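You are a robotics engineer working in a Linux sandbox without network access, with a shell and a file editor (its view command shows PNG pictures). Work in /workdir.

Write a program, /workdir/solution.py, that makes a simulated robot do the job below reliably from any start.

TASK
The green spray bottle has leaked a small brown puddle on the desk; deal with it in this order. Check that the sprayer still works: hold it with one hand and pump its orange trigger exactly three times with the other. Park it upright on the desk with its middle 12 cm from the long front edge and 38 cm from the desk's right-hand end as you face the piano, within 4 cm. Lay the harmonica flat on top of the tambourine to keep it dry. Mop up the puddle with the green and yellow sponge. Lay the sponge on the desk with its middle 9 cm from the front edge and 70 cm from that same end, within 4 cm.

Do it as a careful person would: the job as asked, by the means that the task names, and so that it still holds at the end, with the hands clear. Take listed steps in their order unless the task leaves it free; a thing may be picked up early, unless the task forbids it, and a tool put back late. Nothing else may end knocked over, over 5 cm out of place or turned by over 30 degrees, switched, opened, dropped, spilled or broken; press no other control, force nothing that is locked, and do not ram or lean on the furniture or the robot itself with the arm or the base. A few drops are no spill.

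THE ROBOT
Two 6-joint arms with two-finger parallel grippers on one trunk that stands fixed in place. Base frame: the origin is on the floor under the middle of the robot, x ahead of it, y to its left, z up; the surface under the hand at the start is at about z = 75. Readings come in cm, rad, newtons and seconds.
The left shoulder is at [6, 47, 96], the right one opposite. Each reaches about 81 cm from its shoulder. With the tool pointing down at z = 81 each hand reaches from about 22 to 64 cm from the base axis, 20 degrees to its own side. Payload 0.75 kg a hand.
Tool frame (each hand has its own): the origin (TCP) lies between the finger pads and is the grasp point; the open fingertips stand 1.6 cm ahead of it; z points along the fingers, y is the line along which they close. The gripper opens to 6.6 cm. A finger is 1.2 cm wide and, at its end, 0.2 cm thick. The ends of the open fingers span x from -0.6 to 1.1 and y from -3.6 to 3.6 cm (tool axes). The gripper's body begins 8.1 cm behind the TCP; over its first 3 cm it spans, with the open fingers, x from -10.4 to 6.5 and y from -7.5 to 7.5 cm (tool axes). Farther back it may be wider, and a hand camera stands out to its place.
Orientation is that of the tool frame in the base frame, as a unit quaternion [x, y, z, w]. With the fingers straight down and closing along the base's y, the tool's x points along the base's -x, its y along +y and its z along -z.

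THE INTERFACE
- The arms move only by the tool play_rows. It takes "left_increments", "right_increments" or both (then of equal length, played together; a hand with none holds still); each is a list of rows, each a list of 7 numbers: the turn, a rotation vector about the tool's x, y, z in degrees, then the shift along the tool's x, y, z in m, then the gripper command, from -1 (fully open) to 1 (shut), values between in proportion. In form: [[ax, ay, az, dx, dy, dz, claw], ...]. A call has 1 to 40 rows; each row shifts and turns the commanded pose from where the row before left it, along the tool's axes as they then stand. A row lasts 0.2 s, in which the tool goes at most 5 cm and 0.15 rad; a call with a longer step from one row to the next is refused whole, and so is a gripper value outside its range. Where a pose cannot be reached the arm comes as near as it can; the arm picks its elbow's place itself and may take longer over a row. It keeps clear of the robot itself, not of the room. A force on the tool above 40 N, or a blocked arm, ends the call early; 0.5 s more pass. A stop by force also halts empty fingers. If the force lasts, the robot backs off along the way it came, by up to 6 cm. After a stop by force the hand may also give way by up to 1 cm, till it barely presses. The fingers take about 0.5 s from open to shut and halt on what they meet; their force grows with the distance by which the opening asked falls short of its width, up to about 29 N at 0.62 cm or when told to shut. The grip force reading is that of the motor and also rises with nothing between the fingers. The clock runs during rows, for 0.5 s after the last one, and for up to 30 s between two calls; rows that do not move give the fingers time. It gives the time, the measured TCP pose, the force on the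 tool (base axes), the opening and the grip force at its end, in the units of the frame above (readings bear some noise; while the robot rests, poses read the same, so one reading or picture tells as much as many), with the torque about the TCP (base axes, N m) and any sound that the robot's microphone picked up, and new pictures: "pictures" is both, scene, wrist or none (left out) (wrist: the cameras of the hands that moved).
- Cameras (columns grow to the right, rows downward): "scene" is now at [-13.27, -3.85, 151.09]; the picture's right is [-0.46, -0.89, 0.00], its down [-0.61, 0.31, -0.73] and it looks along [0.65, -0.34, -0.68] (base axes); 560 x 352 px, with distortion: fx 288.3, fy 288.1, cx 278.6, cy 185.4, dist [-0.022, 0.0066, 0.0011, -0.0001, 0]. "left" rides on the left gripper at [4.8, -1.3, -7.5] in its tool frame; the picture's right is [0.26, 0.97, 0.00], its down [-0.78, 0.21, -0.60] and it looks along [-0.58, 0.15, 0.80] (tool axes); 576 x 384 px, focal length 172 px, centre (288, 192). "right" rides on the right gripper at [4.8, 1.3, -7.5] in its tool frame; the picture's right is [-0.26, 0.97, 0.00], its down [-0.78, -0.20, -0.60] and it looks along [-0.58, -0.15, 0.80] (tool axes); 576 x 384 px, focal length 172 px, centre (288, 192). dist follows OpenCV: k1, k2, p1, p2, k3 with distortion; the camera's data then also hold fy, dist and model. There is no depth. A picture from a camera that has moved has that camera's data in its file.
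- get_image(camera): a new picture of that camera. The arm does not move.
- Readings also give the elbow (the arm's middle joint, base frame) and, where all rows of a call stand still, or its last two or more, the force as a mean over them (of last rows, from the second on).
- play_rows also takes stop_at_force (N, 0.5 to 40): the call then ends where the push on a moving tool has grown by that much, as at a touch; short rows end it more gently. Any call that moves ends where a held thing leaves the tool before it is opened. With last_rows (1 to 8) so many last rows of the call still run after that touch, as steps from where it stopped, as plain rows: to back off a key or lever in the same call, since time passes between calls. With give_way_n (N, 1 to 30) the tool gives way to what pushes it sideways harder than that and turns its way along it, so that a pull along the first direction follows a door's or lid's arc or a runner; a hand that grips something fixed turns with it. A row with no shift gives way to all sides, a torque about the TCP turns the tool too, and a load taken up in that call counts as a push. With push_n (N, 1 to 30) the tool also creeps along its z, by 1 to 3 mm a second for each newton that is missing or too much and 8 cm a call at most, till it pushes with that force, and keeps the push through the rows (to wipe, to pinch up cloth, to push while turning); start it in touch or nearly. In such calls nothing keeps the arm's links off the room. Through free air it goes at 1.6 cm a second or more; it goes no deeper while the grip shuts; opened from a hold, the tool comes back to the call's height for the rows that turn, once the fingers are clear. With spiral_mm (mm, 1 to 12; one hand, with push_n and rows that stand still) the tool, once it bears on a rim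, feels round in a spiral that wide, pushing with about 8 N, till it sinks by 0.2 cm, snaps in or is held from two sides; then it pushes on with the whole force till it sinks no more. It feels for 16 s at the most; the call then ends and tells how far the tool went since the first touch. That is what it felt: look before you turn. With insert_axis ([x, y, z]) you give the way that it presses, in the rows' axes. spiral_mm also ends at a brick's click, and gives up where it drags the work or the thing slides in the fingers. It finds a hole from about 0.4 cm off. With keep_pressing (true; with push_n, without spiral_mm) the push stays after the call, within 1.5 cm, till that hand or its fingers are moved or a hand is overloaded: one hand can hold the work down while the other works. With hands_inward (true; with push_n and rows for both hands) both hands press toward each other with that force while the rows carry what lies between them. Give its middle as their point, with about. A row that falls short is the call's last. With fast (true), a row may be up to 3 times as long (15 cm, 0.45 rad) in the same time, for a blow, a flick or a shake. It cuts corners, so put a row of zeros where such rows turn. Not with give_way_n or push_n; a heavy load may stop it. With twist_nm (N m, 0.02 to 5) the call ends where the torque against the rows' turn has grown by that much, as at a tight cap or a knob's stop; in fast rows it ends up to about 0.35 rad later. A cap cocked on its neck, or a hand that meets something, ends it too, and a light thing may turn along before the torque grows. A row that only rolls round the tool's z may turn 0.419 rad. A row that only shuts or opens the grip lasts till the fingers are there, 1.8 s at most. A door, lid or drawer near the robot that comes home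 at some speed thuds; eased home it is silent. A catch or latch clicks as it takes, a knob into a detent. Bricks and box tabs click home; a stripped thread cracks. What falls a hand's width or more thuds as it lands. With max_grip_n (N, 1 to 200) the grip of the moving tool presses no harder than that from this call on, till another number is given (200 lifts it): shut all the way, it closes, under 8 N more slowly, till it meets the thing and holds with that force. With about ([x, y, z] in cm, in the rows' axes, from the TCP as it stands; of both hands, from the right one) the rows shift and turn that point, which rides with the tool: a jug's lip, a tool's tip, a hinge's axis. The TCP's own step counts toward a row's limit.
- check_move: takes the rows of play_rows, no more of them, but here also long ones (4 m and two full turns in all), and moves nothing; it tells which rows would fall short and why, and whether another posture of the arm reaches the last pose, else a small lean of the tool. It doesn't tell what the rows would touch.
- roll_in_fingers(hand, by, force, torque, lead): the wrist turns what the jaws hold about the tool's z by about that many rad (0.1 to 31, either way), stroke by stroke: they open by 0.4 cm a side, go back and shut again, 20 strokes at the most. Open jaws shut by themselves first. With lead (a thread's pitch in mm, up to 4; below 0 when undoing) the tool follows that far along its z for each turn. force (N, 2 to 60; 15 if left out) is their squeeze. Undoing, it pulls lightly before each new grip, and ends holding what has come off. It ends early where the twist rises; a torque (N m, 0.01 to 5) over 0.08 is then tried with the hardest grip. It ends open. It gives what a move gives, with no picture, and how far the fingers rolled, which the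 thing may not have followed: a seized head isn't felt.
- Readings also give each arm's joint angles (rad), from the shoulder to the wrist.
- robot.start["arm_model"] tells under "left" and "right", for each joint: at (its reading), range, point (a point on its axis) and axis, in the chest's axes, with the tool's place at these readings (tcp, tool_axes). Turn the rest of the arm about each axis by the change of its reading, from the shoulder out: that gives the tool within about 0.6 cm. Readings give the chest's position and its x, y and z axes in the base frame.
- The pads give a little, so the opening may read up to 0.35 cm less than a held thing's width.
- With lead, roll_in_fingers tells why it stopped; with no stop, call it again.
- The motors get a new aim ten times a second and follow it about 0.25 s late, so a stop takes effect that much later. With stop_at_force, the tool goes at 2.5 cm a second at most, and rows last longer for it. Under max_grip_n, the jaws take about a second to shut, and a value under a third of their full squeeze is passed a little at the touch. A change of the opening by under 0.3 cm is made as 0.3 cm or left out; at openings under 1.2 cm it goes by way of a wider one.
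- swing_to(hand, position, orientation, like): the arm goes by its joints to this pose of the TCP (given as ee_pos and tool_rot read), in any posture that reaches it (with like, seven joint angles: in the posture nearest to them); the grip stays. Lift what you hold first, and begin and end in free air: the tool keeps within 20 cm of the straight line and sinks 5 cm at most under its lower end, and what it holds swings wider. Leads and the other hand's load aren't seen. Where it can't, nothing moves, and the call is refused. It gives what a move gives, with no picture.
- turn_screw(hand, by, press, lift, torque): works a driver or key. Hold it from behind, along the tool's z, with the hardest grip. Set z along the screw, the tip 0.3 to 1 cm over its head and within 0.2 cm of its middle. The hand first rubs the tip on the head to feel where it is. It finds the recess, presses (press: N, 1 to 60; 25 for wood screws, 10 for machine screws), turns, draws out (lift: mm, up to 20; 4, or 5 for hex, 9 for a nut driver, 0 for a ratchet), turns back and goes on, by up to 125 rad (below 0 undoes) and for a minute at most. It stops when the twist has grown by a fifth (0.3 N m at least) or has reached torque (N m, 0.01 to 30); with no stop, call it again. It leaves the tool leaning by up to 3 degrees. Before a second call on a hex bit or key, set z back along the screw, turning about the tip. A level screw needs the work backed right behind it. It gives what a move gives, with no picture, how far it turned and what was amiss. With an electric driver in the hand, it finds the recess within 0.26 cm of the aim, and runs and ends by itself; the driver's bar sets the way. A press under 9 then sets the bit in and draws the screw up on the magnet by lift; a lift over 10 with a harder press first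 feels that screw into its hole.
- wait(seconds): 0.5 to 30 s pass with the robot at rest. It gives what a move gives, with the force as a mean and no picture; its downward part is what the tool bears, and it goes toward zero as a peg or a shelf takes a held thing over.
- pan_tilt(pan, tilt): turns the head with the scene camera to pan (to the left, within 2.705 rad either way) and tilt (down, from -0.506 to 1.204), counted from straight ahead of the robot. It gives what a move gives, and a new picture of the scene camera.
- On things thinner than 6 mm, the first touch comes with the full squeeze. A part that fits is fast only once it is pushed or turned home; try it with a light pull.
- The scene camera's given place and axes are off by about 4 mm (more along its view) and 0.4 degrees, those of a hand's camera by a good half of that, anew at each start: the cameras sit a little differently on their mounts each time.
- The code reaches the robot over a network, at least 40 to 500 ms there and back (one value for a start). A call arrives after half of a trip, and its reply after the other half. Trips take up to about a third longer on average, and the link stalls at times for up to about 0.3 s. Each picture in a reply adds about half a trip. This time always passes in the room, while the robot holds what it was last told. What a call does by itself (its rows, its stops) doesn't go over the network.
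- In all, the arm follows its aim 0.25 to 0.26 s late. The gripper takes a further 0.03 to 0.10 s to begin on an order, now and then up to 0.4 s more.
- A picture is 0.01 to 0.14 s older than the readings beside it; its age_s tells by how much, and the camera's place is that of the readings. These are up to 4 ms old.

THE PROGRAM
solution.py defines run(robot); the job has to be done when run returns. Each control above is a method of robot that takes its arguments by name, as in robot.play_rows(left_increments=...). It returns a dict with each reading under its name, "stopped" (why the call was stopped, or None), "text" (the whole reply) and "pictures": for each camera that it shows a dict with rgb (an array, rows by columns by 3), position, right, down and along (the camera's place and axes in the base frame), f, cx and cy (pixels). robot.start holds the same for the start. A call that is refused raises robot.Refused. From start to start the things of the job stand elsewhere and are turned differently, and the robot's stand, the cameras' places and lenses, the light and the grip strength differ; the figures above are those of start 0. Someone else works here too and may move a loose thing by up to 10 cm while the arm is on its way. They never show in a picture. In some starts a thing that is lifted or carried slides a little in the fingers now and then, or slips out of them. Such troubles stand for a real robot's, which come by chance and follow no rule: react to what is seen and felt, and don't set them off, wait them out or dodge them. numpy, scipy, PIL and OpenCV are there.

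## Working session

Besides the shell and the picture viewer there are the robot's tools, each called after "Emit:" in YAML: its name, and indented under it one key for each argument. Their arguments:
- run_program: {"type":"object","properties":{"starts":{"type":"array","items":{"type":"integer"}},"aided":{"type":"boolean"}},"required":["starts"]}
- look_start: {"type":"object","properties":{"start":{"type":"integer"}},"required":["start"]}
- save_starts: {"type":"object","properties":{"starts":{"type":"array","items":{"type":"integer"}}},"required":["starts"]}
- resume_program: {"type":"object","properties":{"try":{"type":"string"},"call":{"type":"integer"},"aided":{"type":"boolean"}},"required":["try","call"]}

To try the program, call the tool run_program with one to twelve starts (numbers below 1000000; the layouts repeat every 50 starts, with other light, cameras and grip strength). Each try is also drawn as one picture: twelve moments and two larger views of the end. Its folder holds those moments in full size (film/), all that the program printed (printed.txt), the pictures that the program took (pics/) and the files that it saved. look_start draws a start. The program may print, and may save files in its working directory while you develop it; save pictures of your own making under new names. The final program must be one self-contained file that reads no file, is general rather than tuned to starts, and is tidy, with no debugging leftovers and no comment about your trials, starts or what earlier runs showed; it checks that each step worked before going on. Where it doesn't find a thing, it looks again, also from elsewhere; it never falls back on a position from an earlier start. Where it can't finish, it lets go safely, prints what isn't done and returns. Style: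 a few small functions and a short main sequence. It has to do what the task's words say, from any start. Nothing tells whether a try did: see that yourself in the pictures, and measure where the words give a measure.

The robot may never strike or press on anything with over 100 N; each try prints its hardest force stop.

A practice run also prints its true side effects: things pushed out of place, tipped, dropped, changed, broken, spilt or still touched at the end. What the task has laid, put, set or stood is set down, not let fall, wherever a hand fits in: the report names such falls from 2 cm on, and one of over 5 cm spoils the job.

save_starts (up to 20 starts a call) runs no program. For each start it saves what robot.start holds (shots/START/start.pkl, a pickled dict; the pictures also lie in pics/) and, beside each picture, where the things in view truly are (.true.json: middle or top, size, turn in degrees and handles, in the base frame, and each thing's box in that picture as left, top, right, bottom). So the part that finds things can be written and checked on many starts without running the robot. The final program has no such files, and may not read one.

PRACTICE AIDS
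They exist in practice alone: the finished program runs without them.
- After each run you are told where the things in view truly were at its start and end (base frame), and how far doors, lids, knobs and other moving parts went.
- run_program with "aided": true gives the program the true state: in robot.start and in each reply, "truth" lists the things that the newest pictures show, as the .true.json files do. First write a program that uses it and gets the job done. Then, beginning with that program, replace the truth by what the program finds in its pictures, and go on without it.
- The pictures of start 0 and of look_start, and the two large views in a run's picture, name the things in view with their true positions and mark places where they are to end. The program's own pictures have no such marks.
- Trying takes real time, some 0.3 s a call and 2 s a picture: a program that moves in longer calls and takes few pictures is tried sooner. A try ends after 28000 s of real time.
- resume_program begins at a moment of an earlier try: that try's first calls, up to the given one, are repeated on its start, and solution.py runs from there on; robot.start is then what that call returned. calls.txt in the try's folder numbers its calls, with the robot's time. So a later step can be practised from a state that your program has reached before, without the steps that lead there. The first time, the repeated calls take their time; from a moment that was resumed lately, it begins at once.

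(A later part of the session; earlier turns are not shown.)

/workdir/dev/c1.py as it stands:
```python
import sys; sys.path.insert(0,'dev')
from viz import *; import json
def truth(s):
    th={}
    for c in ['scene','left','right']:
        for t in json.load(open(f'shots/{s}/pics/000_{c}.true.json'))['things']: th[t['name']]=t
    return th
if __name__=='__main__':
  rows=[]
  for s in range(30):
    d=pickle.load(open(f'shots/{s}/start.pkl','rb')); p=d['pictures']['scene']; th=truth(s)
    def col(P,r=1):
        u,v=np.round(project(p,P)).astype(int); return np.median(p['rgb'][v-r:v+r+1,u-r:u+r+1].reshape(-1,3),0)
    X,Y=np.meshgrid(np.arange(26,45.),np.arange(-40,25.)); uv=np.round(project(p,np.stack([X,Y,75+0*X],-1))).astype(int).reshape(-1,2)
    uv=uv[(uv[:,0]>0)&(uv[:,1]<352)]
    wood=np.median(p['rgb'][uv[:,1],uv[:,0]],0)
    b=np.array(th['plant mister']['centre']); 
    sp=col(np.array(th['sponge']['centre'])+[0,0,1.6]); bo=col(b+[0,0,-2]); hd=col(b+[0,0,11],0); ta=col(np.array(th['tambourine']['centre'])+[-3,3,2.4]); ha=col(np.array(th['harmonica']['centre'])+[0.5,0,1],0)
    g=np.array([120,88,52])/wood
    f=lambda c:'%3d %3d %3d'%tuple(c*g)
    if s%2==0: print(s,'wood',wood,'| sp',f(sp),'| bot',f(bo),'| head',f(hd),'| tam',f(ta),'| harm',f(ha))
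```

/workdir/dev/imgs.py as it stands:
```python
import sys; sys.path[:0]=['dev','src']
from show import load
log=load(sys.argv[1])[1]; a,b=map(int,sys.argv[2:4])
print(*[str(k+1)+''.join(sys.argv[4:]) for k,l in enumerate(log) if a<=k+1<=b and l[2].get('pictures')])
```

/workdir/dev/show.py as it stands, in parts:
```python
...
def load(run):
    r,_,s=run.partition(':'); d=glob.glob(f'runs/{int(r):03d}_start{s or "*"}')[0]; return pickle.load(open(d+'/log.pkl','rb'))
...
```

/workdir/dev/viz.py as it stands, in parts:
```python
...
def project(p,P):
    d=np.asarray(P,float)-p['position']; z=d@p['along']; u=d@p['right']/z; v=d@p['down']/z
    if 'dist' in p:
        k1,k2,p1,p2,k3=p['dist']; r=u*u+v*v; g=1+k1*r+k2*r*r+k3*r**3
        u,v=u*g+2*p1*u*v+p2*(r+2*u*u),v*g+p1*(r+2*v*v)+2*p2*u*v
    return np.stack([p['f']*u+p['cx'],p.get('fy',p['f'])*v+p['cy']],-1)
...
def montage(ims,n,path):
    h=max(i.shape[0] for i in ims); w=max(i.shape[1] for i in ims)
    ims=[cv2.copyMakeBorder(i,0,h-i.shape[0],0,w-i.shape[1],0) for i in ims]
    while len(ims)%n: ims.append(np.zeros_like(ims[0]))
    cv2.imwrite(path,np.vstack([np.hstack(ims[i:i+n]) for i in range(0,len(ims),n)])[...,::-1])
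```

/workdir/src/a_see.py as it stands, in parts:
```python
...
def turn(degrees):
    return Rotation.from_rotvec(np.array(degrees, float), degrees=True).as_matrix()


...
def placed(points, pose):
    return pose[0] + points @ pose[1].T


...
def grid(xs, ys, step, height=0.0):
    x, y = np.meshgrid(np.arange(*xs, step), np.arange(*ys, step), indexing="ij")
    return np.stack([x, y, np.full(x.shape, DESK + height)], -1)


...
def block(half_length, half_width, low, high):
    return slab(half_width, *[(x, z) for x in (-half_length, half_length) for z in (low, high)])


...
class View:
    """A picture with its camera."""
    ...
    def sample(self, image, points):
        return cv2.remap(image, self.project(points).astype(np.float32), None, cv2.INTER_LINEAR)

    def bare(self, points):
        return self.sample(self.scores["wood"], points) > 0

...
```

Emit:
run_program:
  starts: [1,4,5,6,7,8]

```text
start 1: the program ran to its end; ended at 453 s after 220 calls; force stops 0; side effects: none; picture: runs/022_start1/film.png
truly, at the start (base frame, cm): plant mister middle [27.9, -2.2, 86.2], turned 8.0 degrees; plant mister trigger middle [24.8, -2.6, 93.0], turned to -0.0 degrees (shut 0.0, open 20.0); desk front strip top [36.5, 55.0, 75.0], turned -90.0 degrees; harmonica middle [46.6, -2.2, 76.0], turned 96.0 degrees; tambourine middle [60.5, -9.0, 77.4], turned -90.0 degrees; sponge middle [26.4, 19.8, 76.6]; wireless headphones middle [61.0, 17.0, 78.7], turned -90.0 degrees; water jug middle [58.0, -32.0, 82.2], turned 110.0 degrees
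truly, at the end (base frame, cm): plant mister middle [34.0, -23.5, 86.2], turned 60.0 degrees; plant mister trigger middle [32.5, -26.2, 93.0], turned to -0.0 degrees (shut 0.0, open 20.0); desk front strip top [36.5, 55.0, 75.0], turned -90.0 degrees; harmonica middle [59.5, -9.6, 80.9], turned -165.0 degrees; tambourine middle [60.5, -9.0, 77.4], turned -90.0 degrees; sponge middle [31.5, 8.8, 76.6]; lid middle [52.2, -55.8, 96.0], turned -90.0 degrees; water bottle middle [52.2, -55.8, 85.6], turned -90.0 degrees; water jug middle [58.0, -32.0, 82.2], turned 110.0 degrees; wireless headphones middle [61.0, 17.0, 78.7], turned -90.0 degrees; mug middle [61.0, 52.0, 79.7], turned -60.0 degrees
truly, parts that move: plant mister trigger turns from 0 (shut) to 20 (open) degrees: -0 at the start, -0 to 20 on the way, -0 at the end; b six piano key turns from 0 (shut) to 2 (open) degrees: -0 at the start, -0 to -0 on the way, -0 at the end; c seven piano key turns from 0 (shut) to 2 (open) degrees: -0 at the start, -0 to -0 on the way, -0 at the end; a six piano key turns from 0 (shut) to 2 (open) degrees: -0 at the start, -0 to -0 on the way, -0 at the end; a sharp six piano key turns from 0 (shut) to 2 (open) degrees: -0 at the start, -0 to -0 on the way, -0 at the end; f six piano key turns from 0 (shut) to 2 (open) degrees: -0 at the start, -0 to -0 on the way, -0 at the end; g six piano key turns from 0 (shut) to 2 (open) degrees: -0 at the start, -0 to -0 on the way, -0 at the end; e six piano key turns from 0 (shut) to 2 (open) degrees: -0 at the start, -0 to -0 on the way, -0 at the end
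All done.

start 4: the program ran to its end; ended at 383 s after 185 calls; force stops 0; side effects: none; picture: runs/022_start4/film.png
truly, at the start (base frame, cm): plant mister middle [31.1, -8.4, 86.2], turned 18.0 degrees; plant mister trigger middle [28.2, -9.3, 93.0], turned to -0.0 degrees (shut 0.0, open 20.0); desk front strip top [31.5, 55.0, 75.0], turned -90.0 degrees; harmonica middle [42.0, 5.0, 76.0], turned -90.0 degrees; tambourine middle [55.5, -9.1, 77.4], turned -90.0 degrees; sponge middle [30.8, 31.0, 76.6]; water jug middle [53.0, -32.0, 82.2], turned 110.0 degrees; wireless headphones middle [56.0, 17.0, 78.7], turned -90.0 degrees; pencil middle [70.5, -3.5, 75.4], turned -97.0 degrees; water bottle middle [47.2, -55.8, 85.6], turned -90.0 degrees; marker pen middle [77.5, -5.0, 75.9], turned -74.0 degrees
truly, at the end (base frame, cm): plant mister middle [29.5, -24.8, 86.2], turned 58.0 degrees; plant mister trigger middle [27.9, -27.4, 93.0], turned to -0.0 degrees (shut 0.0, open 20.0); desk front strip top [31.5, 55.0, 75.0], turned -90.0 degrees; harmonica middle [53.5, -9.9, 80.9], turned -120.0 degrees; tambourine middle [55.5, -9.1, 77.4], turned -90.0 degrees; sponge middle [27.3, 8.9, 76.6]; water bottle middle [47.2, -55.8, 85.6], turned -90.0 degrees; water jug middle [53.0, -32.0, 82.2], turned 110.0 degrees; mug middle [56.0, 52.0, 79.7], turned -60.0 degrees; wireless headphones middle [56.0, 17.0, 78.7], turned -90.0 degrees; blue memory stick middle [60.5, 34.0, 75.4], turned -90.0 degrees; yellow memory stick middle [60.5, 30.0, 75.4], turned -90.0 degrees
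truly, parts that move: plant mister trigger turns from 0 (shut) to 20 (open) degrees: -0 at the start, -0 to 20 on the way, -0 at the end; c seven piano key turns from 0 (shut) to 2 (open) degrees: -0 at the start, -0 to -0 on the way, -0 at the end; b six piano key turns from 0 (shut) to 2 (open) degrees: -0 at the start, -0 to -0 on the way, -0 at the end; a six piano key turns from 0 (shut) to 2 (open) degrees: -0 at the start, -0 to -0 on the way, -0 at the end; g six piano key turns from 0 (shut) to 2 (open) degrees: -0 at the start, -0 to -0 on the way, -0 at the end; f six piano key turns from 0 (shut) to 2 (open) degrees: -0 at the start, -0 to -0 on the way, -0 at the end; d six piano key turns from 0 (shut) to 2 (open) degrees: -0 at the start, -0 to -0 on the way, -0 at the end; e six piano key turns from 0 (shut) to 2 (open) degrees: -0 at the start, -0 to -0 on the way, -0 at the end
All done.

start 5: the program ran to its end; ended at 371 s after 221 calls; force stops 0; side effects: none; picture: runs/022_start5/film.png
truly, at the start (base frame, cm): plant mister middle [28.9, -13.7, 86.2], turned -22.0 degrees; plant mister trigger middle [26.1, -12.5, 93.0], turned to -0.0 degrees (shut 0.0, open 20.0); desk front strip top [31.5, 50.0, 75.0], turned -90.0 degrees; harmonica middle [42.0, 0.0, 76.0], turned -90.0 degrees; tambourine middle [55.5, -14.1, 77.4], turned -90.0 degrees; sponge middle [30.3, 25.3, 76.6]; wireless headphones middle [56.0, 12.0, 78.7], turned -90.0 degrees; water jug middle [53.0, -37.0, 82.2], turned 110.0 degrees; yellow memory stick middle [60.5, 25.0, 75.4], turned -90.0 degrees; lid middle [47.2, -60.8, 96.0], turned -90.0 degrees; blue memory stick middle [60.5, 29.0, 75.4], turned -90.0 degrees; water bottle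 middle [47.2, -60.8, 85.6], turned -90.0 degrees
truly, at the end (base frame, cm): plant mister middle [30.1, -28.3, 86.2], turned 75.0 degrees; plant mister trigger middle [29.2, -31.3, 93.0], turned to -0.0 degrees (shut 0.0, open 20.0); desk front strip top [31.5, 50.0, 75.0], turned -90.0 degrees; harmonica middle [55.7, -14.8, 80.9], turned -149.0 degrees; tambourine middle [55.5, -14.1, 77.4], turned -90.0 degrees; sponge middle [27.7, 4.3, 76.6]; water jug middle [53.0, -37.0, 82.2], turned 110.0 degrees; water bottle middle [47.2, -60.8, 85.6], turned -90.0 degrees; mug middle [56.0, 47.0, 79.7], turned -60.0 degrees; blue memory stick middle [60.5, 29.0, 75.4], turned -90.0 degrees; wireless headphones middle [56.0, 12.0, 78.7], turned -90.0 degrees; yellow memory stick middle [60.5, 25.0, 75.4], turned -90.0 degrees
truly, parts that move: plant mister trigger turns from 0 (shut) to 20 (open) degrees: -0 at the start, -0 to 20 on the way, -0 at the end; c seven piano key turns from 0 (shut) to 2 (open) degrees: -0 at the start, -0 to -0 on the way, -0 at the end; b six piano key turns from 0 (shut) to 2 (open) degrees: -0 at the start, -0 to -0 on the way, -0 at the end; a six piano key turns from 0 (shut) to 2 (open) degrees: -0 at the start, -0 to -0 on the way, -0 at the end; d six piano key turns from 0 (shut) to 2 (open) degrees: -0 at the start, -0 to -0 on the way, -0 at the end; f six piano key turns from 0 (shut) to 2 (open) degrees: -0 at the start, -0 to -0 on the way, -0 at the end; e six piano key turns from 0 (shut) to 2 (open) degrees: -0 at the start, -0 to -0 on the way, -0 at the end; c six piano key turns from 0 (shut) to 2 (open) degrees: -0 at the start, -0 to -0 on the way, -0 at the end
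[138 262s] STOPPED stopped in row 2 (left hand): the held thing left the tool; the commanded pose is now the measured one
All done.

start 6: the program ran to its end; ended at 392 s after 191 calls; force stops 0; side effects: none; picture: runs/022_start6/film.png
truly, at the start (base frame, cm): plant mister middle [43.7, -24.5, 86.2], turned -116.0 degrees; plant mister trigger middle [45.0, -21.8, 93.0], turned to -0.0 degrees (shut 0.0, open 20.0); desk front strip top [36.5, 50.0, 75.0], turned -90.0 degrees; harmonica middle [47.0, 0.0, 76.0], turned -90.0 degrees; tambourine middle [60.5, -14.1, 77.4], turned -90.0 degrees; sponge middle [43.2, 20.8, 76.6]; wireless headphones middle [61.0, 12.0, 78.7], turned -90.0 degrees; yellow memory stick middle [65.5, 25.0, 75.4], turned -90.0 degrees; water jug middle [58.0, -37.0, 82.2], turned 110.0 degrees; blue memory stick middle [65.5, 29.0, 75.4], turned -90.0 degrees
truly, at the end (base frame, cm): plant mister middle [34.1, -28.4, 86.2], turned 75.0 degrees; plant mister trigger middle [33.3, -31.4, 93.0], turned to -0.0 degrees (shut 0.0, open 20.0); desk front strip top [36.5, 50.0, 75.0], turned -90.0 degrees; harmonica middle [58.8, -15.1, 80.9], turned -138.0 degrees; tambourine middle [60.5, -14.1, 77.4], turned -90.0 degrees; sponge middle [31.5, 4.0, 76.6]; water jug middle [58.0, -37.0, 82.2], turned 110.0 degrees; water bottle middle [52.2, -60.8, 85.6], turned -90.0 degrees; mug middle [61.0, 47.0, 79.7], turned -60.0 degrees
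truly, parts that move: plant mister trigger turns from 0 (shut) to 20 (open) degrees: -0 at the start, -0 to 20 on the way, -0 at the end; c seven piano key turns from 0 (shut) to 2 (open) degrees: -0 at the start, -0 to -0 on the way, -0 at the end; b six piano key turns from 0 (shut) to 2 (open) degrees: -0 at the start, -0 to -0 on the way, -0 at the end; a six piano key turns from 0 (shut) to 2 (open) degrees: -0 at the start, -0 to -0 on the way, -0 at the end; g six piano key turns from 0 (shut) to 2 (open) degrees: -0 at the start, -0 to -0 on the way, -0 at the end; a sharp six piano key turns from 0 (shut) to 2 (open) degrees: -0 at the start, -0 to -0 on the way, -0 at the end; f six piano key turns from 0 (shut) to 2 (open) degrees: -0 at the start, -0 to -0 on the way, -0 at the end
All done.

start 7: the program ran to its end; ended at 442 s after 248 calls; force stops 0; side effects: tambourine was pushed out of place; picture: runs/022_start7/film.png
truly, at the start (base frame, cm): plant mister middle [31.6, -15.5, 86.2], turned 120.0 degrees; plant mister trigger middle [33.2, -18.2, 93.0], turned to -0.0 degrees (shut 0.0, open 20.0); desk front strip top [31.5, 50.0, 75.0], turned -90.0 degrees; harmonica middle [42.0, 0.0, 76.0], turned -90.0 degrees; tambourine middle [55.5, -14.0, 77.4], turned -90.0 degrees; sponge middle [39.3, 14.0, 76.6]; water jug middle [53.0, -37.0, 82.2], turned 110.0 degrees; wireless headphones middle [56.0, 12.0, 78.7], turned -90.0 degrees; lid middle [47.2, -60.8, 96.0], turned -90.0 degrees; water bottle middle [47.2, -60.8, 85.6], turned -90.0 degrees; yellow memory stick middle [60.5, 25.0, 75.4], turned -90.0 degrees; blue memory stick middle [60.5, 29.0, 75.4], turned -90.0 degrees; pencil middle [70.5,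 -8.5, 75.4], turned -97.0 degrees; dust cloth middle [77.1, -45.1, 75.3], its own corners [[60.5, -28.2, 75.3], [60.3, -60.5, 75.3], [92.6, -61.4, 75.3], [92.8, -29.0, 75.3]], 100% lying open; b six piano key middle [76.8, 13.6, 83.8], turned to -0.0 degrees (shut 0.0, open 2.0); a six piano key middle [76.9, 16.1, 83.7], turned to -0.0 degrees (shut 0.0, open 2.0)
truly, at the end (base frame, cm): plant mister middle [30.7, -28.1, 86.2], turned 75.0 degrees; plant mister trigger middle [29.9, -31.0, 93.0], turned to -0.0 degrees (shut 0.0, open 20.0); desk front strip top [31.5, 50.0, 75.0], turned -90.0 degrees; harmonica middle [63.0, -22.1, 80.9], turned 179.0 degrees; tambourine middle [63.7, -22.4, 77.4], turned -88.0 degrees; sponge middle [28.9, 5.0, 76.6]; water jug middle [53.0, -37.0, 82.2], turned 110.0 degrees; water bottle middle [47.2, -60.8, 85.6], turned -90.0 degrees; mug middle [56.0, 47.0, 79.7], turned -60.0 degrees; blue memory stick middle [60.5, 29.0, 75.4], turned -90.0 degrees; wireless headphones middle [56.0, 12.0, 78.7], turned -90.0 degrees; yellow memory stick middle [60.5, 25.0, 75.4], turned -90.0 degrees
truly, parts that move: plant mister trigger turns from 0 (shut) to 20 (open) degrees: -0 at the start, -0 to 20 on the way, -0 at the end; b six piano key turns from 0 (shut) to 2 (open) degrees: -0 at the start, -0 to -0 on the way, -0 at the end; a six piano key turns from 0 (shut) to 2 (open) degrees: -0 at the start, -0 to -0 on the way, -0 at the end; c seven piano key turns from 0 (shut) to 2 (open) degrees: -0 at the start, -0 to -0 on the way, -0 at the end; g six piano key turns from 0 (shut) to 2 (open) degrees: -0 at the start, -0 to -0 on the way, -0 at the end; f six piano key turns from 0 (shut) to 2 (open) degrees: -0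 at the start, -0 to -0 on the way, -0 at the end
[111] Trying to lay the harmonica on the tambourine: the tambourine has moved.
All done.

start 8: the program ran to its end; ended at 388 s after 183 calls; force stops 0; side effects: none; picture: runs/022_start8/film.png
truly, at the start (base frame, cm): plant mister middle [26.4, -10.4, 86.2], turned -41.0 degrees; plant mister trigger middle [24.0, -8.3, 93.0], turned to -0.0 degrees (shut 0.0, open 20.0); desk front strip top [31.5, 55.0, 75.0], turned -90.0 degrees; harmonica middle [42.0, 5.0, 76.0], turned -90.0 degrees; tambourine middle [55.5, -9.1, 77.4], turned -90.0 degrees; sponge middle [25.3, 19.6, 76.6]; water jug middle [53.0, -32.0, 82.2], turned 110.0 degrees; wireless headphones middle [56.0, 17.0, 78.7], turned -90.0 degrees; pencil middle [70.5, -3.5, 75.4], turned -97.0 degrees; water bottle middle [47.2, -55.8, 85.6], turned -90.0 degrees
truly, at the end (base frame, cm): plant mister middle [30.2, -24.1, 86.2], turned 75.0 degrees; plant mister trigger middle [29.4, -27.0, 93.0], turned to -0.0 degrees (shut 0.0, open 20.0); desk front strip top [31.5, 55.0, 75.0], turned -90.0 degrees; harmonica middle [53.3, -9.8, 80.9], turned -112.0 degrees; tambourine middle [55.5, -9.1, 77.4], turned -90.0 degrees; sponge middle [28.0, 10.1, 76.6]; water bottle middle [47.2, -55.8, 85.6], turned -90.0 degrees; water jug middle [53.5, -33.5, 82.2], turned 110.0 degrees; mug middle [56.0, 52.0, 79.7], turned -60.0 degrees; wireless headphones middle [56.0, 17.0, 78.7], turned -90.0 degrees; blue memory stick middle [60.5, 34.0, 75.4], turned -90.0 degrees; yellow memory stick middle [60.5, 30.0, 75.4], turned -90.0 degrees
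truly, parts that move: plant mister trigger turns from 0 (shut) to 20 (open) degrees: -0 at the start, -0 to 20 on the way, -0 at the end; c seven piano key turns from 0 (shut) to 2 (open) degrees: -0 at the start, -0 to -0 on the way, -0 at the end; b six piano key turns from 0 (shut) to 2 (open) degrees: -0 at the start, -0 to -0 on the way, -0 at the end; a six piano key turns from 0 (shut) to 2 (open) degrees: -0 at the start, -0 to -0 on the way, -0 at the end; g six piano key turns from 0 (shut) to 2 (open) degrees: -0 at the start, -0 to -0 on the way, -0 at the end; f six piano key turns from 0 (shut) to 2 (open) degrees: -0 at the start, -0 to -0 on the way, -0 at the end; e six piano key turns from 0 (shut) to 2 (open) degrees: -0 at the start, -0 to -0 on the way, -0 at the end; d six piano key turns from 0 (shut) to 2 (open) degrees: -0 at the start, -0 to -0 on the way, -0 at the end
All done.
```

```bash
cd /workdir && awk -F'[][ ]' '$2>=84 && $2<=150' runs/022_start7/notes.txt | grep -v lens | cut -c1-170; echo; grep plan runs/022_start8/notes.txt; grep "fit.*tamb" runs/022_start7/notes.txt | head -3; cat dev/film.py; ls runs/022_start8/film
```

```text
[84 171s] fit 84 spray bottle [ 29.88 -26.83  75.  ] [-101.    0.    0.] q 0.55
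[84 171s] fit 84 spray bottle [ 29.88 -26.83  75.  ] [-101.    0.    0.] q 0.55
[85 177s] fit 85 spray bottle [ 29.9  -26.83  75.  ] [-102.    0.    0.] q 0.55
[85 177s] fit 85 tambourine [ 54.09 -13.61  75.  ] [116.   0.   0.] q 0.93
[85 177s] fit 85 harmonica [41.34  0.4  75.  ] [90.  0.  0.] q 0.78
[85 177s] plan right slack 1.95 grip [-2.   0.   2.1] z [ 0.26  0.   -0.97] camhigh -0.26 goal [ 52.89 -14.51  79.8 ] [30.  0.  0.]
[87 192s] reg [0.04 0.1  0.03] [-0.81 -0.68  0.16] 0.84
[87 192s] fit 87 harmonica [41.1  -0.01 75.  ] [89.  0.  0.] q 0.85
[88 195s]   jaws r [41.42 -1.57 85.41] -> None lag [ 0.  -0.1  0.3] F [-5. -6.  3.] w 4.82 0.00
[89 196s]   settle r [41.59 -1.73 82.17] miss [-0.53 -0.29 -0.57] lag [0.1 0.2 0.8] F [3. 4. 6.] w 4.82 0.00
[90 196s] fit 90 harmonica [41.16 -0.32 75.  ] [89.  0.  0.] q 0.75
[91 198s]   settle r [41.24 -2.29 80.4 ] miss [-0.11 -0.03  0.  ] lag [0.2 0.3 0.8] F [2. 4. 6.] w 4.82 0.10
[92 198s] fit 92 harmonica [41.1  -0.74 75.  ] [89.  0.  0.] q 0.69
[96 202s]   settle r [40.96 -2.82 80.22] miss [0.12 0.08 0.18] lag [-0.1 -0.6 -2. ] F [13. 15. -7.] w 4.82 0.10
[104 208s]   lower r [41.1  -2.74 77.45] -> 0.35 lag [0.3 0.2 1.2] F [-1. -0. 12.] w 4.85 0.70
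[105 210s]   jaws r [40.97 -2.61 77.42] -> None lag [0.1 0.3 1.2] F [-9. -8. 10.] w 2.71 32.00
[107 214s]   settle r [40.94 -2.3  84.04] miss [ 0.09 -0.22  0.06] lag [-0.4 -0.5 -2.6] F [ -0.  -0. -10.] w 2.71 32.50
[110 219s]   settle r [ 51.18 -15.43  84.49] miss [-0.03 -0.09 -0.39] lag [-0.3 -0.1 -1.9] F [19. 14. -5.] w 2.74 32.90
[111 219s] fit 111 tambourine [ 58.63 -20.49  75.  ] [116.   0.   0.] q 0.37
[111 219s] TROUBLE the tambourine has moved
[111 219s]   settle r [ 51.18 -15.43  84.49] miss [ 0.01  0.01 -0.39] lag [-0.3 -0.1 -1.9] F [19. 14. -5.] w 2.74 32.90
[112 224s]   settle r [41.3  -3.03 84.28] miss [-0.22  0.29 -0.18] lag [ 0.2 -0.3  0.2] F [-12. -13.   2.] w 2.74 32.80
[123 232s]   lower r [41.21 -2.43 77.4 ] -> 1.1 lag [0.5 0.4 2.1] F [ -9. -11.  18.] w 2.71 32.30
[124 233s]   relax r [41.19 -2.56 77.92] -> None lag [-0.  -0.1 -0.2] F [-14. -15.   2.] w 2.71 32.40
[125 235s]   jaws r [41.19 -2.49 78.15] -> None lag [-0.  -0.1  0. ] F [-13. -14.   2.] w 4.82 0.10
[126 237s]   nudge r [40.8  -2.92 81.68] -> True lag [-0.4 -0.5 -2.4] F [ -0.  -1. -10.] w 4.82 0.00
[127 239s]   nudge r [40.96 -2.71 87.73] -> True lag [-0.2 -0.3 -2.4] F [  3.   3. -10.] w 4.82 0.00
[129 247s] fit 129 spray bottle [ 29.89 -26.83  75.  ] [-101.    0.    0.] q 0.55
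[129 247s] fit 129 tambourine [ 61.85 -21.45  75.  ] [-11.   0.   0.] q 0.92
[129 247s] fit 129 harmonica [41.43  0.59 75.  ] [-89.   0.   0.] q 0.82
[129 247s] plan right slack 3.30 grip [2.  0.  2.1] z [-0.26  0.   -0.97] camhigh -0.26 goal [ 60.65 -22.35  79.8 ] [180.   0.   0.]
[131 261s] reg [-0.05  0.01 -0.11] [ 0.48  0.33 -0.08] 0.82
[131 261s] fit 131 harmonica [41.28 -0.01 75.  ] [-89.   0.   0.] q 0.83
[132 264s]   jaws r [41.55 -1.59 85.12] -> None lag [ 0.1 -0.2  0.1] F [-11. -12.   3.] w 4.85 0.10
[133 265s]   settle r [41.62 -1.67 82.15] miss [-0.3  -0.33 -0.55] lag [0.2 0.1 0.7] F [4. 4. 6.] w 4.85 0.10
[134 265s] fit 134 harmonica [41.32 -0.25 75.  ] [-89.   0.   0.] q 0.73
[135 267s]   settle r [41.33 -2.21 80.35] miss [ 0.02 -0.03  0.05] lag [0.2 0.2 0.6] F [1. 3. 5.] w 4.85 0.10
[136 267s] fit 136 harmonica [41.3  -0.53 75.  ] [-89.   0.   0.] q 0.71
[136 267s]   settle r [41.33 -2.21 80.35] miss [ 0.01 -0.32  0.05] lag [0.2 0.2 0.6] F [1. 3. 5.] w 4.85 0.10
[140 270s]   lower r [41.37 -2.52 77.24] -> 0.14 lag [0.2 0.1 0.7] F [2. 3. 6.] w 4.85 0.00
[141 273s]   jaws r [41.51 -2.59 77.23] -> None lag [0.3 0.1 0.7] F [3. 2. 7.] w 2.74 31.90
[143 276s]   settle r [41.57 -2.52 84.01] miss [-0.07 -0.06  0.09] lag [-0.2 -0.7 -2.7] F [ 1.  2. -9.] w 2.74 32.20
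[144 282s]   settle r [ 58.46 -22.3   84.4 ] miss [ 0.19 -0.05 -0.3 ] lag [-0.2  0.   0.3] F [-19.  -9.   0.] w 2.74 32.20
[145 282s] fit 145 tambourine [ 62.22 -22.01  75.  ] [-11.   0.   0.] q 0.68
[149 285s]   lower r [ 59.05 -22.15  82.23] -> 1.13 lag [0.2 0.3 1.3] F [-5. -2. 10.] w 2.71 32.10
[150 286s]   relax r [ 58.86 -22.29  82.66] -> None lag [-0.2 -0.1 -0.3] F [-19. -10.  -1.] w 2.71 32.30

[8 29s] plan right slack 4.40 grip [ 0.3  0.  20.7] z [ 0.26  0.   -0.97] camhigh 0.26 goal [ 32.5 -11.5  75. ] [-105.    0.    0.]
[56 146s] plan right slack 2.01 grip [ 0.3  0.  20.7] z [ 0.26  0.   -0.97] camhigh 0.26 goal [ 31.41 -21.17  75.  ] [-105.    0.    0.]
[72 177s] plan right slack 0.60 grip [-2.   0.   2.1] z [ 0.42  0.   -0.91] camhigh 0.42 goal [53.74 -9.54 79.8 ] [75.  0.  0.]
[106 254s] plan left slack 3.80 grip [-3.74  2.24  2.6 ] z [ 0.18 -0.18 -0.97] camhigh 0.26 goal [34.18  5.34 75.  ] [-75.   0.   0.]
[167 343s] plan left slack 1.58 grip [-3.74  2.24  2.6 ] z [ 0.18 -0.18 -0.97] camhigh 0.26 goal [28.25 10.25 75.  ] [165.   0.   0.]
[5 18s] fit 5 tambourine [ 54.13 -13.54  75.  ] [26.  0.  0.] q 0.81
[85 177s] fit 85 tambourine [ 54.09 -13.61  75.  ] [116.   0.   0.] q 0.93
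[111 219s] fit 111 tambourine [ 58.63 -20.49  75.  ] [116.   0.   0.] q 0.37
import sys,cv2,glob
r,_,s=sys.argv[1].partition(':'); d=glob.glob(f'runs/{int(r):03d}_start{s or "*"}')[0]
a=cv2.imread('tmp/a.png'); f=cv2.imread(d+'/film.png')[600:]; w=max(a.shape[1],f.shape[1])
cv2.imwrite('tmp/a.png',cv2.vconcat([cv2.copyMakeBorder(i,0,0,0,w-i.shape[1],0) for i in (a,f)]))
00_0s.png
01_24s.png
02_49s.png
03_76s.png
04_106s.png
05_142s.png
06_169s.png
07_205s.png
08_249s.png
09_298s.png
10_363s.png
11_388s.png
```

View /workdir/runs/022_start7/film.png

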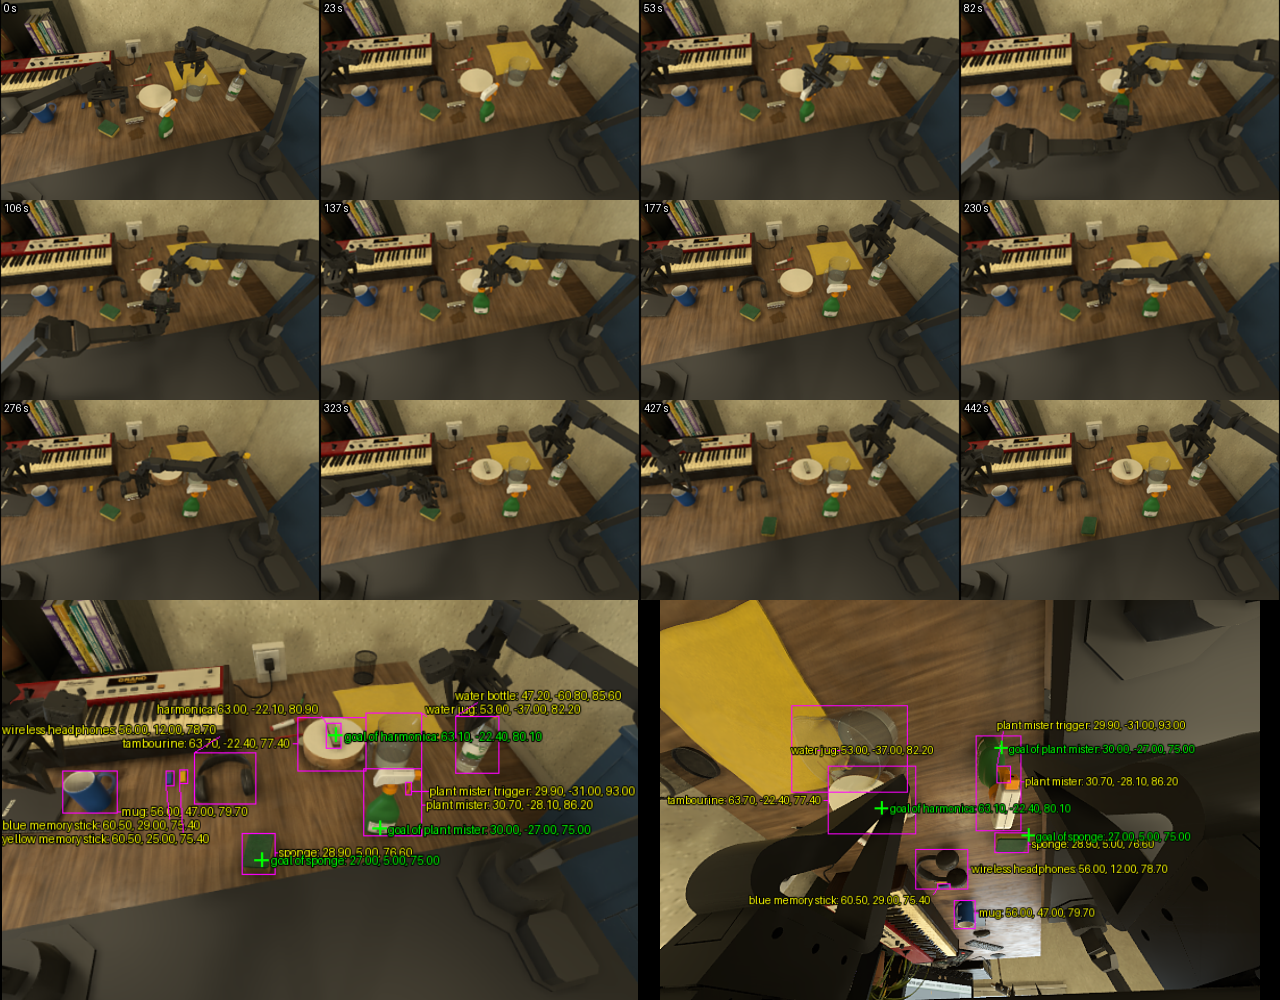

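```bash
cd /workdir && python dev/show.py r22:7 92 111n 145n r22:6 $(python dev/imgs.py 22:6 80 115 n | awk '{print $(NF-2), $(NF-1)}') r22:8 $(python dev/imgs.py 22:8 72 100 n | awk '{print $NF}'); python dev/imgs.py 22:6 80 115;  awk -F'[][ ]' '$2>=53 && $2<=104' runs/022_start8/notes.txt | grep -v lens | cut -c1-150
```

```text
83 84 87 90 92 104
[53 125s]   nudge l [24.17 -9.38 91.8 ] -> True lag [ 0.2 -0.  -1.7] F [  0. -22.  -8.] w 6.60 0.10
[56 146s] plan right slack 2.01 grip [ 0.3  0.  20.7] z [ 0.26  0.   -0.97] camhigh 0.26 goal [ 31.41 -21.17  75.  ] [-105.    0.    0.]
[56 146s]   settle r [ 32.35 -11.76  98.67] miss [-0.05 -0.27  0.53] lag [-0.1  0.  -0.5] F [-0. -1. -5.] w 2.36 32.80
[58 149s]   settle r [ 31.28 -21.4   99.06] miss [ 0.04 -0.06  0.14] lag [-0.   0.2 -1.2] F [ 9. 12. -6.] w 2.36 33.10
[65 156s]   lower r [ 31.38 -21.53  95.89] -> 0.99 lag [ 0.  -0.   1.2] F [ 5.  6. 22.] w 2.38 33.40
[66 157s]   relax r [ 31.13 -21.77  96.24] -> None lag [-0.2 -0.2 -0.3] F [ -7. -11. -11.] w 2.36 33.40
[67 159s]   jaws r [ 31.15 -21.75  96.32] -> None lag [-0.2 -0.2 -0.3] F [-3. -4. -4.] w 6.60 0.00
[68 161s]   nudge r [ 31.24 -21.57 101.61] -> True lag [-0.1 -0.  -1. ] F [-0.  0. -8.] w 6.60 0.10
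[69 163s]   nudge r [ 31.33 -21.46 107.85] -> True lag [-0.1  0.1 -0.7] F [-2. -2. -9.] w 6.60 0.10
[71 170s] fit 71 spray bottle [ 30.44 -22.57  75.  ] [-102.    0.    0.] q 0.51
[71 170s] fit 71 spray bottle [ 30.44 -22.57  75.  ] [-102.    0.    0.] q 0.51
[72 177s] fit 72 spray bottle [ 30.44 -22.55  75.  ] [-103.    0.    0.] q 0.52
[72 177s] fit 72 tambourine [54.94 -8.64 75.  ] [5. 0. 0.] q 0.93
[72 177s] fit 72 harmonica [42.17  5.2  75.  ] [90.  0.  0.] q 0.86
[72 177s] plan right slack 0.60 grip [-2.   0.   2.1] z [ 0.42  0.   -0.91] camhigh 0.42 goal [53.74 -9.54 79.8 ] [75.  0.  0.]
[75 198s] reg [ 0.12 -0.04  0.2 ] [-0.12 -0.38  0.2 ] 0.87
[75 198s] fit 75 harmonica [42.22  5.39 75.  ] [91.  0.  0.] q 0.85
[76 201s]   jaws r [42.3   3.06 85.66] -> None lag [ 0.  -0.1  0.4] F [-1. -2.  3.] w 4.80 0.10
[77 203s]   settle r [42.22  3.37 81.62] miss [ 0.04  0.03 -0.02] lag [-0.1 -0.1  0.4] F [-16. -19.   2.] w 4.80 0.10
[78 203s] fit 78 harmonica [42.13  5.4  75.  ] [90.  0.  0.] q 0.80
[79 205s]   settle r [42.46  3.62 80.87] miss [-0.33 -0.21 -0.47] lag [0.1 0.1 0.8] F [4. 4. 5.] w 4.80 0.10
[80 205s] fit 80 harmonica [42.23  5.43 75.  ] [90.  0.  0.] q 0.79
[80 205s]   settle r [42.46  3.62 80.87] miss [-0.24 -0.18 -0.47] lag [0.1 0.1 0.8] F [4. 4. 5.] w 4.80 0.10
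[85 210s]   lower r [42.2   3.4  77.01] -> -0.09 lag [0.2 0.  0.7] F [-1. -1.  6.] w 4.80 0.10
[86 212s]   jaws r [42.17  3.48 77.  ] -> None lag [0.2 0.1 0.7] F [-5. -7.  6.] w 2.71 32.60
[88 216s]   settle r [42.12  3.56 84.09] miss [ 0.06 -0.07  0.01] lag [-0.5 -0.6 -2.6] F [ 0. -1. -8.] w 2.71 33.00
[91 222s]   settle r [ 53.33 -11.79  83.86] miss [-0.11  0.33  0.24] lag [-0.6 -0.2 -2.3] F [ 5.  4. -8.] w 2.69 32.30
[92 222s] fit 92 tambourine [55.02 -8.8  75.  ] [5. 0. 0.] q 0.69
[98 228s]   lower r [ 53.19 -10.78  83.07] -> 1.97 lag [-0.2  1.1  1.8] F [10. 14. 16.] w 2.69 32.50
[99 230s]   relax r [ 52.89 -11.13  83.14] -> None lag [-0.3 -0.4 -0.6] F [-12.  -8.  -4.] w 2.69 32.00
[100 232s]   jaws r [ 52.88 -11.12  83.19] -> None lag [-0.3 -0.3 -0.6] F [-5. -4. -1.] w 4.81 0.10
[101 234s]   nudge r [ 52.77 -11.09  87.57] -> True lag [-0.4 -0.3 -2.2] F [-2. -1. -8.] w 4.81 0.00
[102 236s]   nudge r [ 52.94 -10.97  93.62] -> True lag [-0.2 -0.2 -2.2] F [-1. -1. -8.] w 4.81 0.00
```

View /workdir/tmp/a.png

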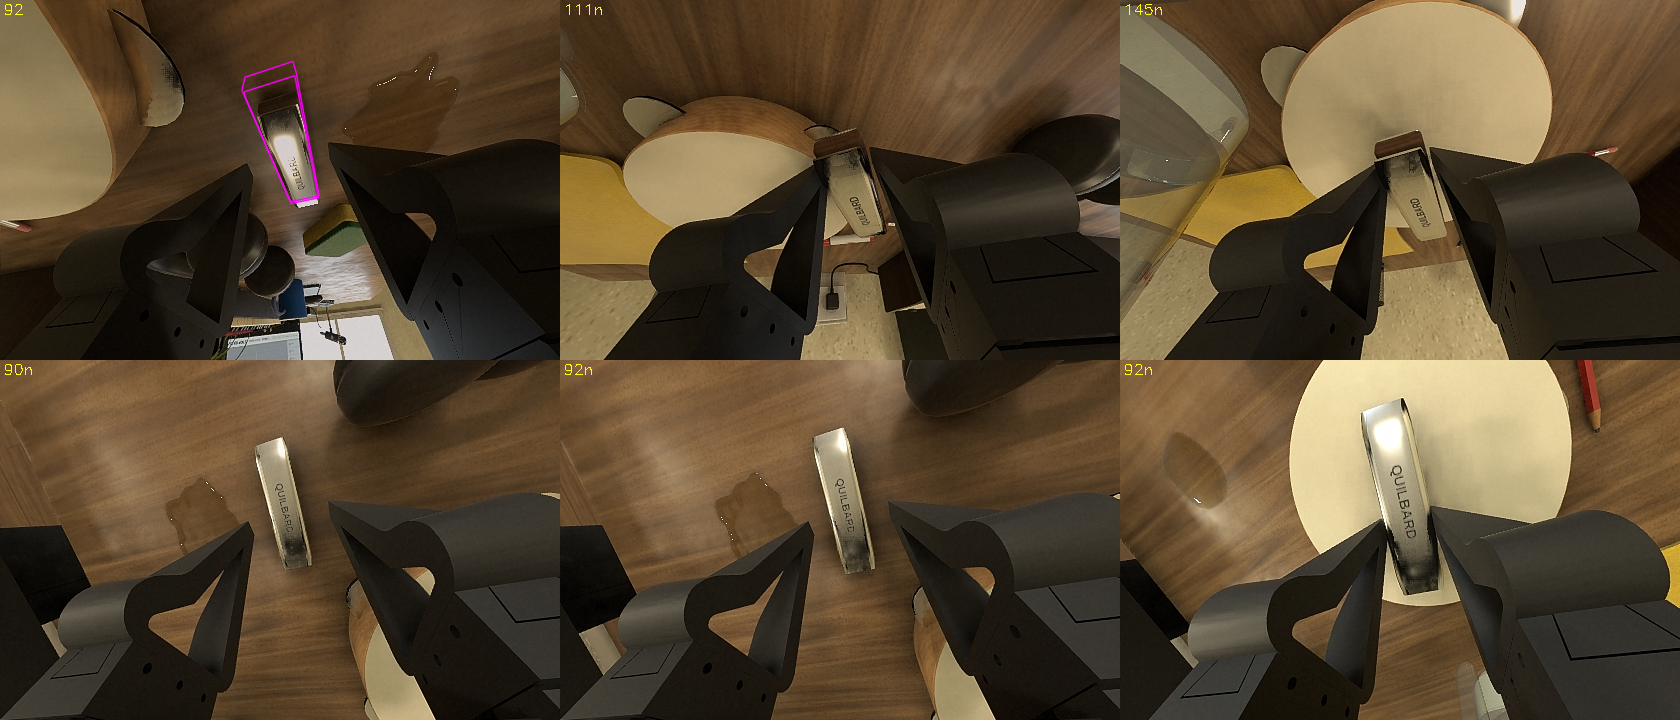

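```bash
cd /workdir && cat > dev/ob.py <<'E'
import sys; sys.path[:0]=['dev','src']
import numpy as np, cv2, a_see as S
from scipy import ndimage
from show import load
from viz import montage
ims=[]
for a in sys.argv[1:]:
    run,k=a.split('@'); st,log,fits=load(run); v=S.View(log[int(k)-1][2]['pictures']['scene'])
    g=S.grid((14,84),(-60,50),0.25)[::-1,::-1]
    im=np.clip(v.sample(v.rgb,g)*1.2,0,255).astype(np.uint8)
    c=S.grid((14,84),(-60,50),1.0)[::-1,::-1]; m=ndimage.binary_opening(~v.bare(c)); m=cv2.resize(m.astype(np.uint8),im.shape[1::-1],interpolation=0)
    b=im.copy(); b[m>0]=b[m>0]*0.5+[128,0,128]
    r=np.clip(127+15*(v.sample(v.rgb,g)@[1,-1.6,0.6]),0,255).astype(np.uint8)
    ims+=[im,b,np.dstack([r]*3)]
montage(ims,3,'tmp/a.png')
E
python dev/ob.py 22:8@72 22:7@85 22:6@79; python - <<'E'
import sys; sys.path[:0]=['dev','src']
from c1 import truth
t=truth(8)
for n in t: print(n,{k:v for k,v in t[n].items() if k in('centre','size','top_z')})
E
```

```text
plant mister {'centre': [26.4, -10.4, 86.2], 'size': [9.9, 5.2, 22.5]}
plant mister trigger {'centre': [24.0, -8.3, 93.0]}
desk front strip {'size': [216.0, 23.0]}
harmonica {'centre': [42.0, 5.0, 76.0], 'size': [10.2, 2.8, 2.1]}
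tambourine {'centre': [55.5, -9.1, 77.4], 'size': [20.6, 20.5, 4.8]}
sponge {'centre': [25.3, 19.6, 76.6], 'top_z': 78.2}
water jug {'centre': [53.0, -32.0, 82.2], 'size': [17.3, 12.0, 14.5]}
wireless headphones {'centre': [56.0, 17.0, 78.7], 'size': [16.5, 18.3, 7.3]}
pencil {'centre': [70.5, -3.5, 75.4], 'size': [17.2, 0.8, 0.8]}
water bottle {'centre': [47.2, -55.8, 85.6], 'size': [6.4, 6.4, 21.3]}Traceback (most recent call last):
  File "/workdir/dev/ob.py", line 8, in <module>
    run,k=a.split('@'); st,log,fits=load(run); v=S.View(log[int(k)-1][2]['pictures']['scene'])
                                                        ~~~~~~~~~~~~~~~~~~~~~~~~~~~~^^^^^^^^^
KeyError: 'scene'
```

View /workdir/tmp/a.png

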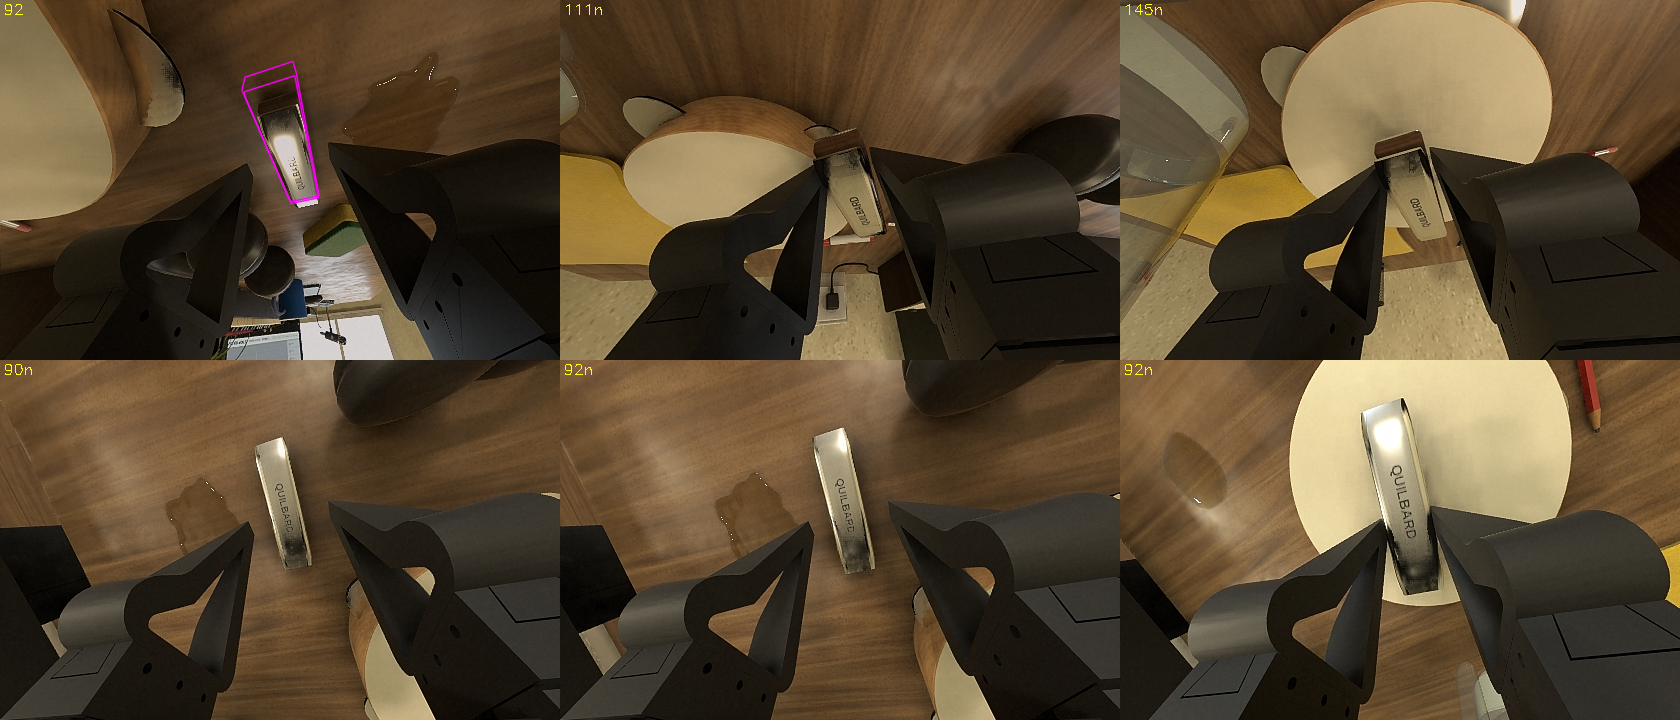

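```bash
cd /workdir && python dev/ob.py 22:8@72 22:7@85
```

```text
(no output)
```

View /workdir/tmp/a.png

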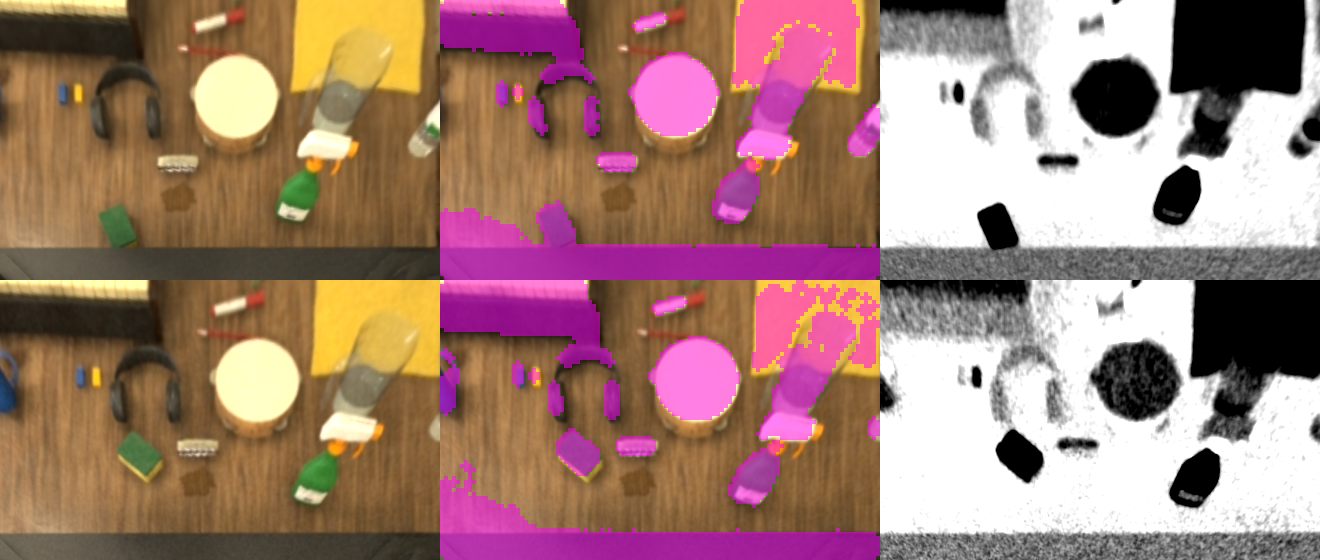

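```bash
cd /workdir && cat > dev/droop.py <<'E'
import sys; sys.path[:0]=['dev','src']
import numpy as np, cv2, a_see as S
from scipy.spatial.transform import Rotation as R
from show import load
from viz import montage
ims=[]
for a in sys.argv[1:]:
    st,log,fits=load(a)
    for f in fits:
        if f[1]!='tambourine' or log[f[0]][1].get('camera')!='right': continue
        v=S.View(log[f[0]][2]['pictures']['right'],f[4]); v.origin,v.axes=f[2],f[3]
        r=log[f[0]-1][2]; tcp=np.array(r['right_ee_pos']); rot=R.from_quat(r['right_tool_rot']).as_matrix()
        v=S.View(log[f[0]][2]['pictures']['right'],f[4])
        along=np.cross(rot[:,1],S.UP); 
        if along@rot[:,2]<0: along=-along
        pose=(tcp+2*along-2.1*S.UP,np.column_stack([along,np.cross(S.UP,along),S.UP]))
        im=log[f[0]][2]['pictures']['right']['rgb'].copy(); im=cv2.resize(im,None,fx=1.5,fy=1.5)
        for d,col in ((0,(255,0,255)),(20,(0,255,255))):
            T=S.turn(np.cross(S.UP,along)*d); P=(tcp+T@(pose[0]-tcp),T@pose[1])
            cv2.polylines(im,[cv2.convexHull((v.project(S.placed(S.block(5,1.3,2.05,2.1),P))*1.5).astype(np.int32))],True,col,1)
        im=im[60:440,280:580].copy(); cv2.putText(im,f'{a} {f[0]+1}',(2,12),0,.45,(255,255,0)); ims.append(im)
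montage(ims,5,'tmp/a.png')
E
python dev/droop.py 22:7 22:8 22:6 22:1 22:4 22:5 21:2 21:3
```

```text
(no output)
```

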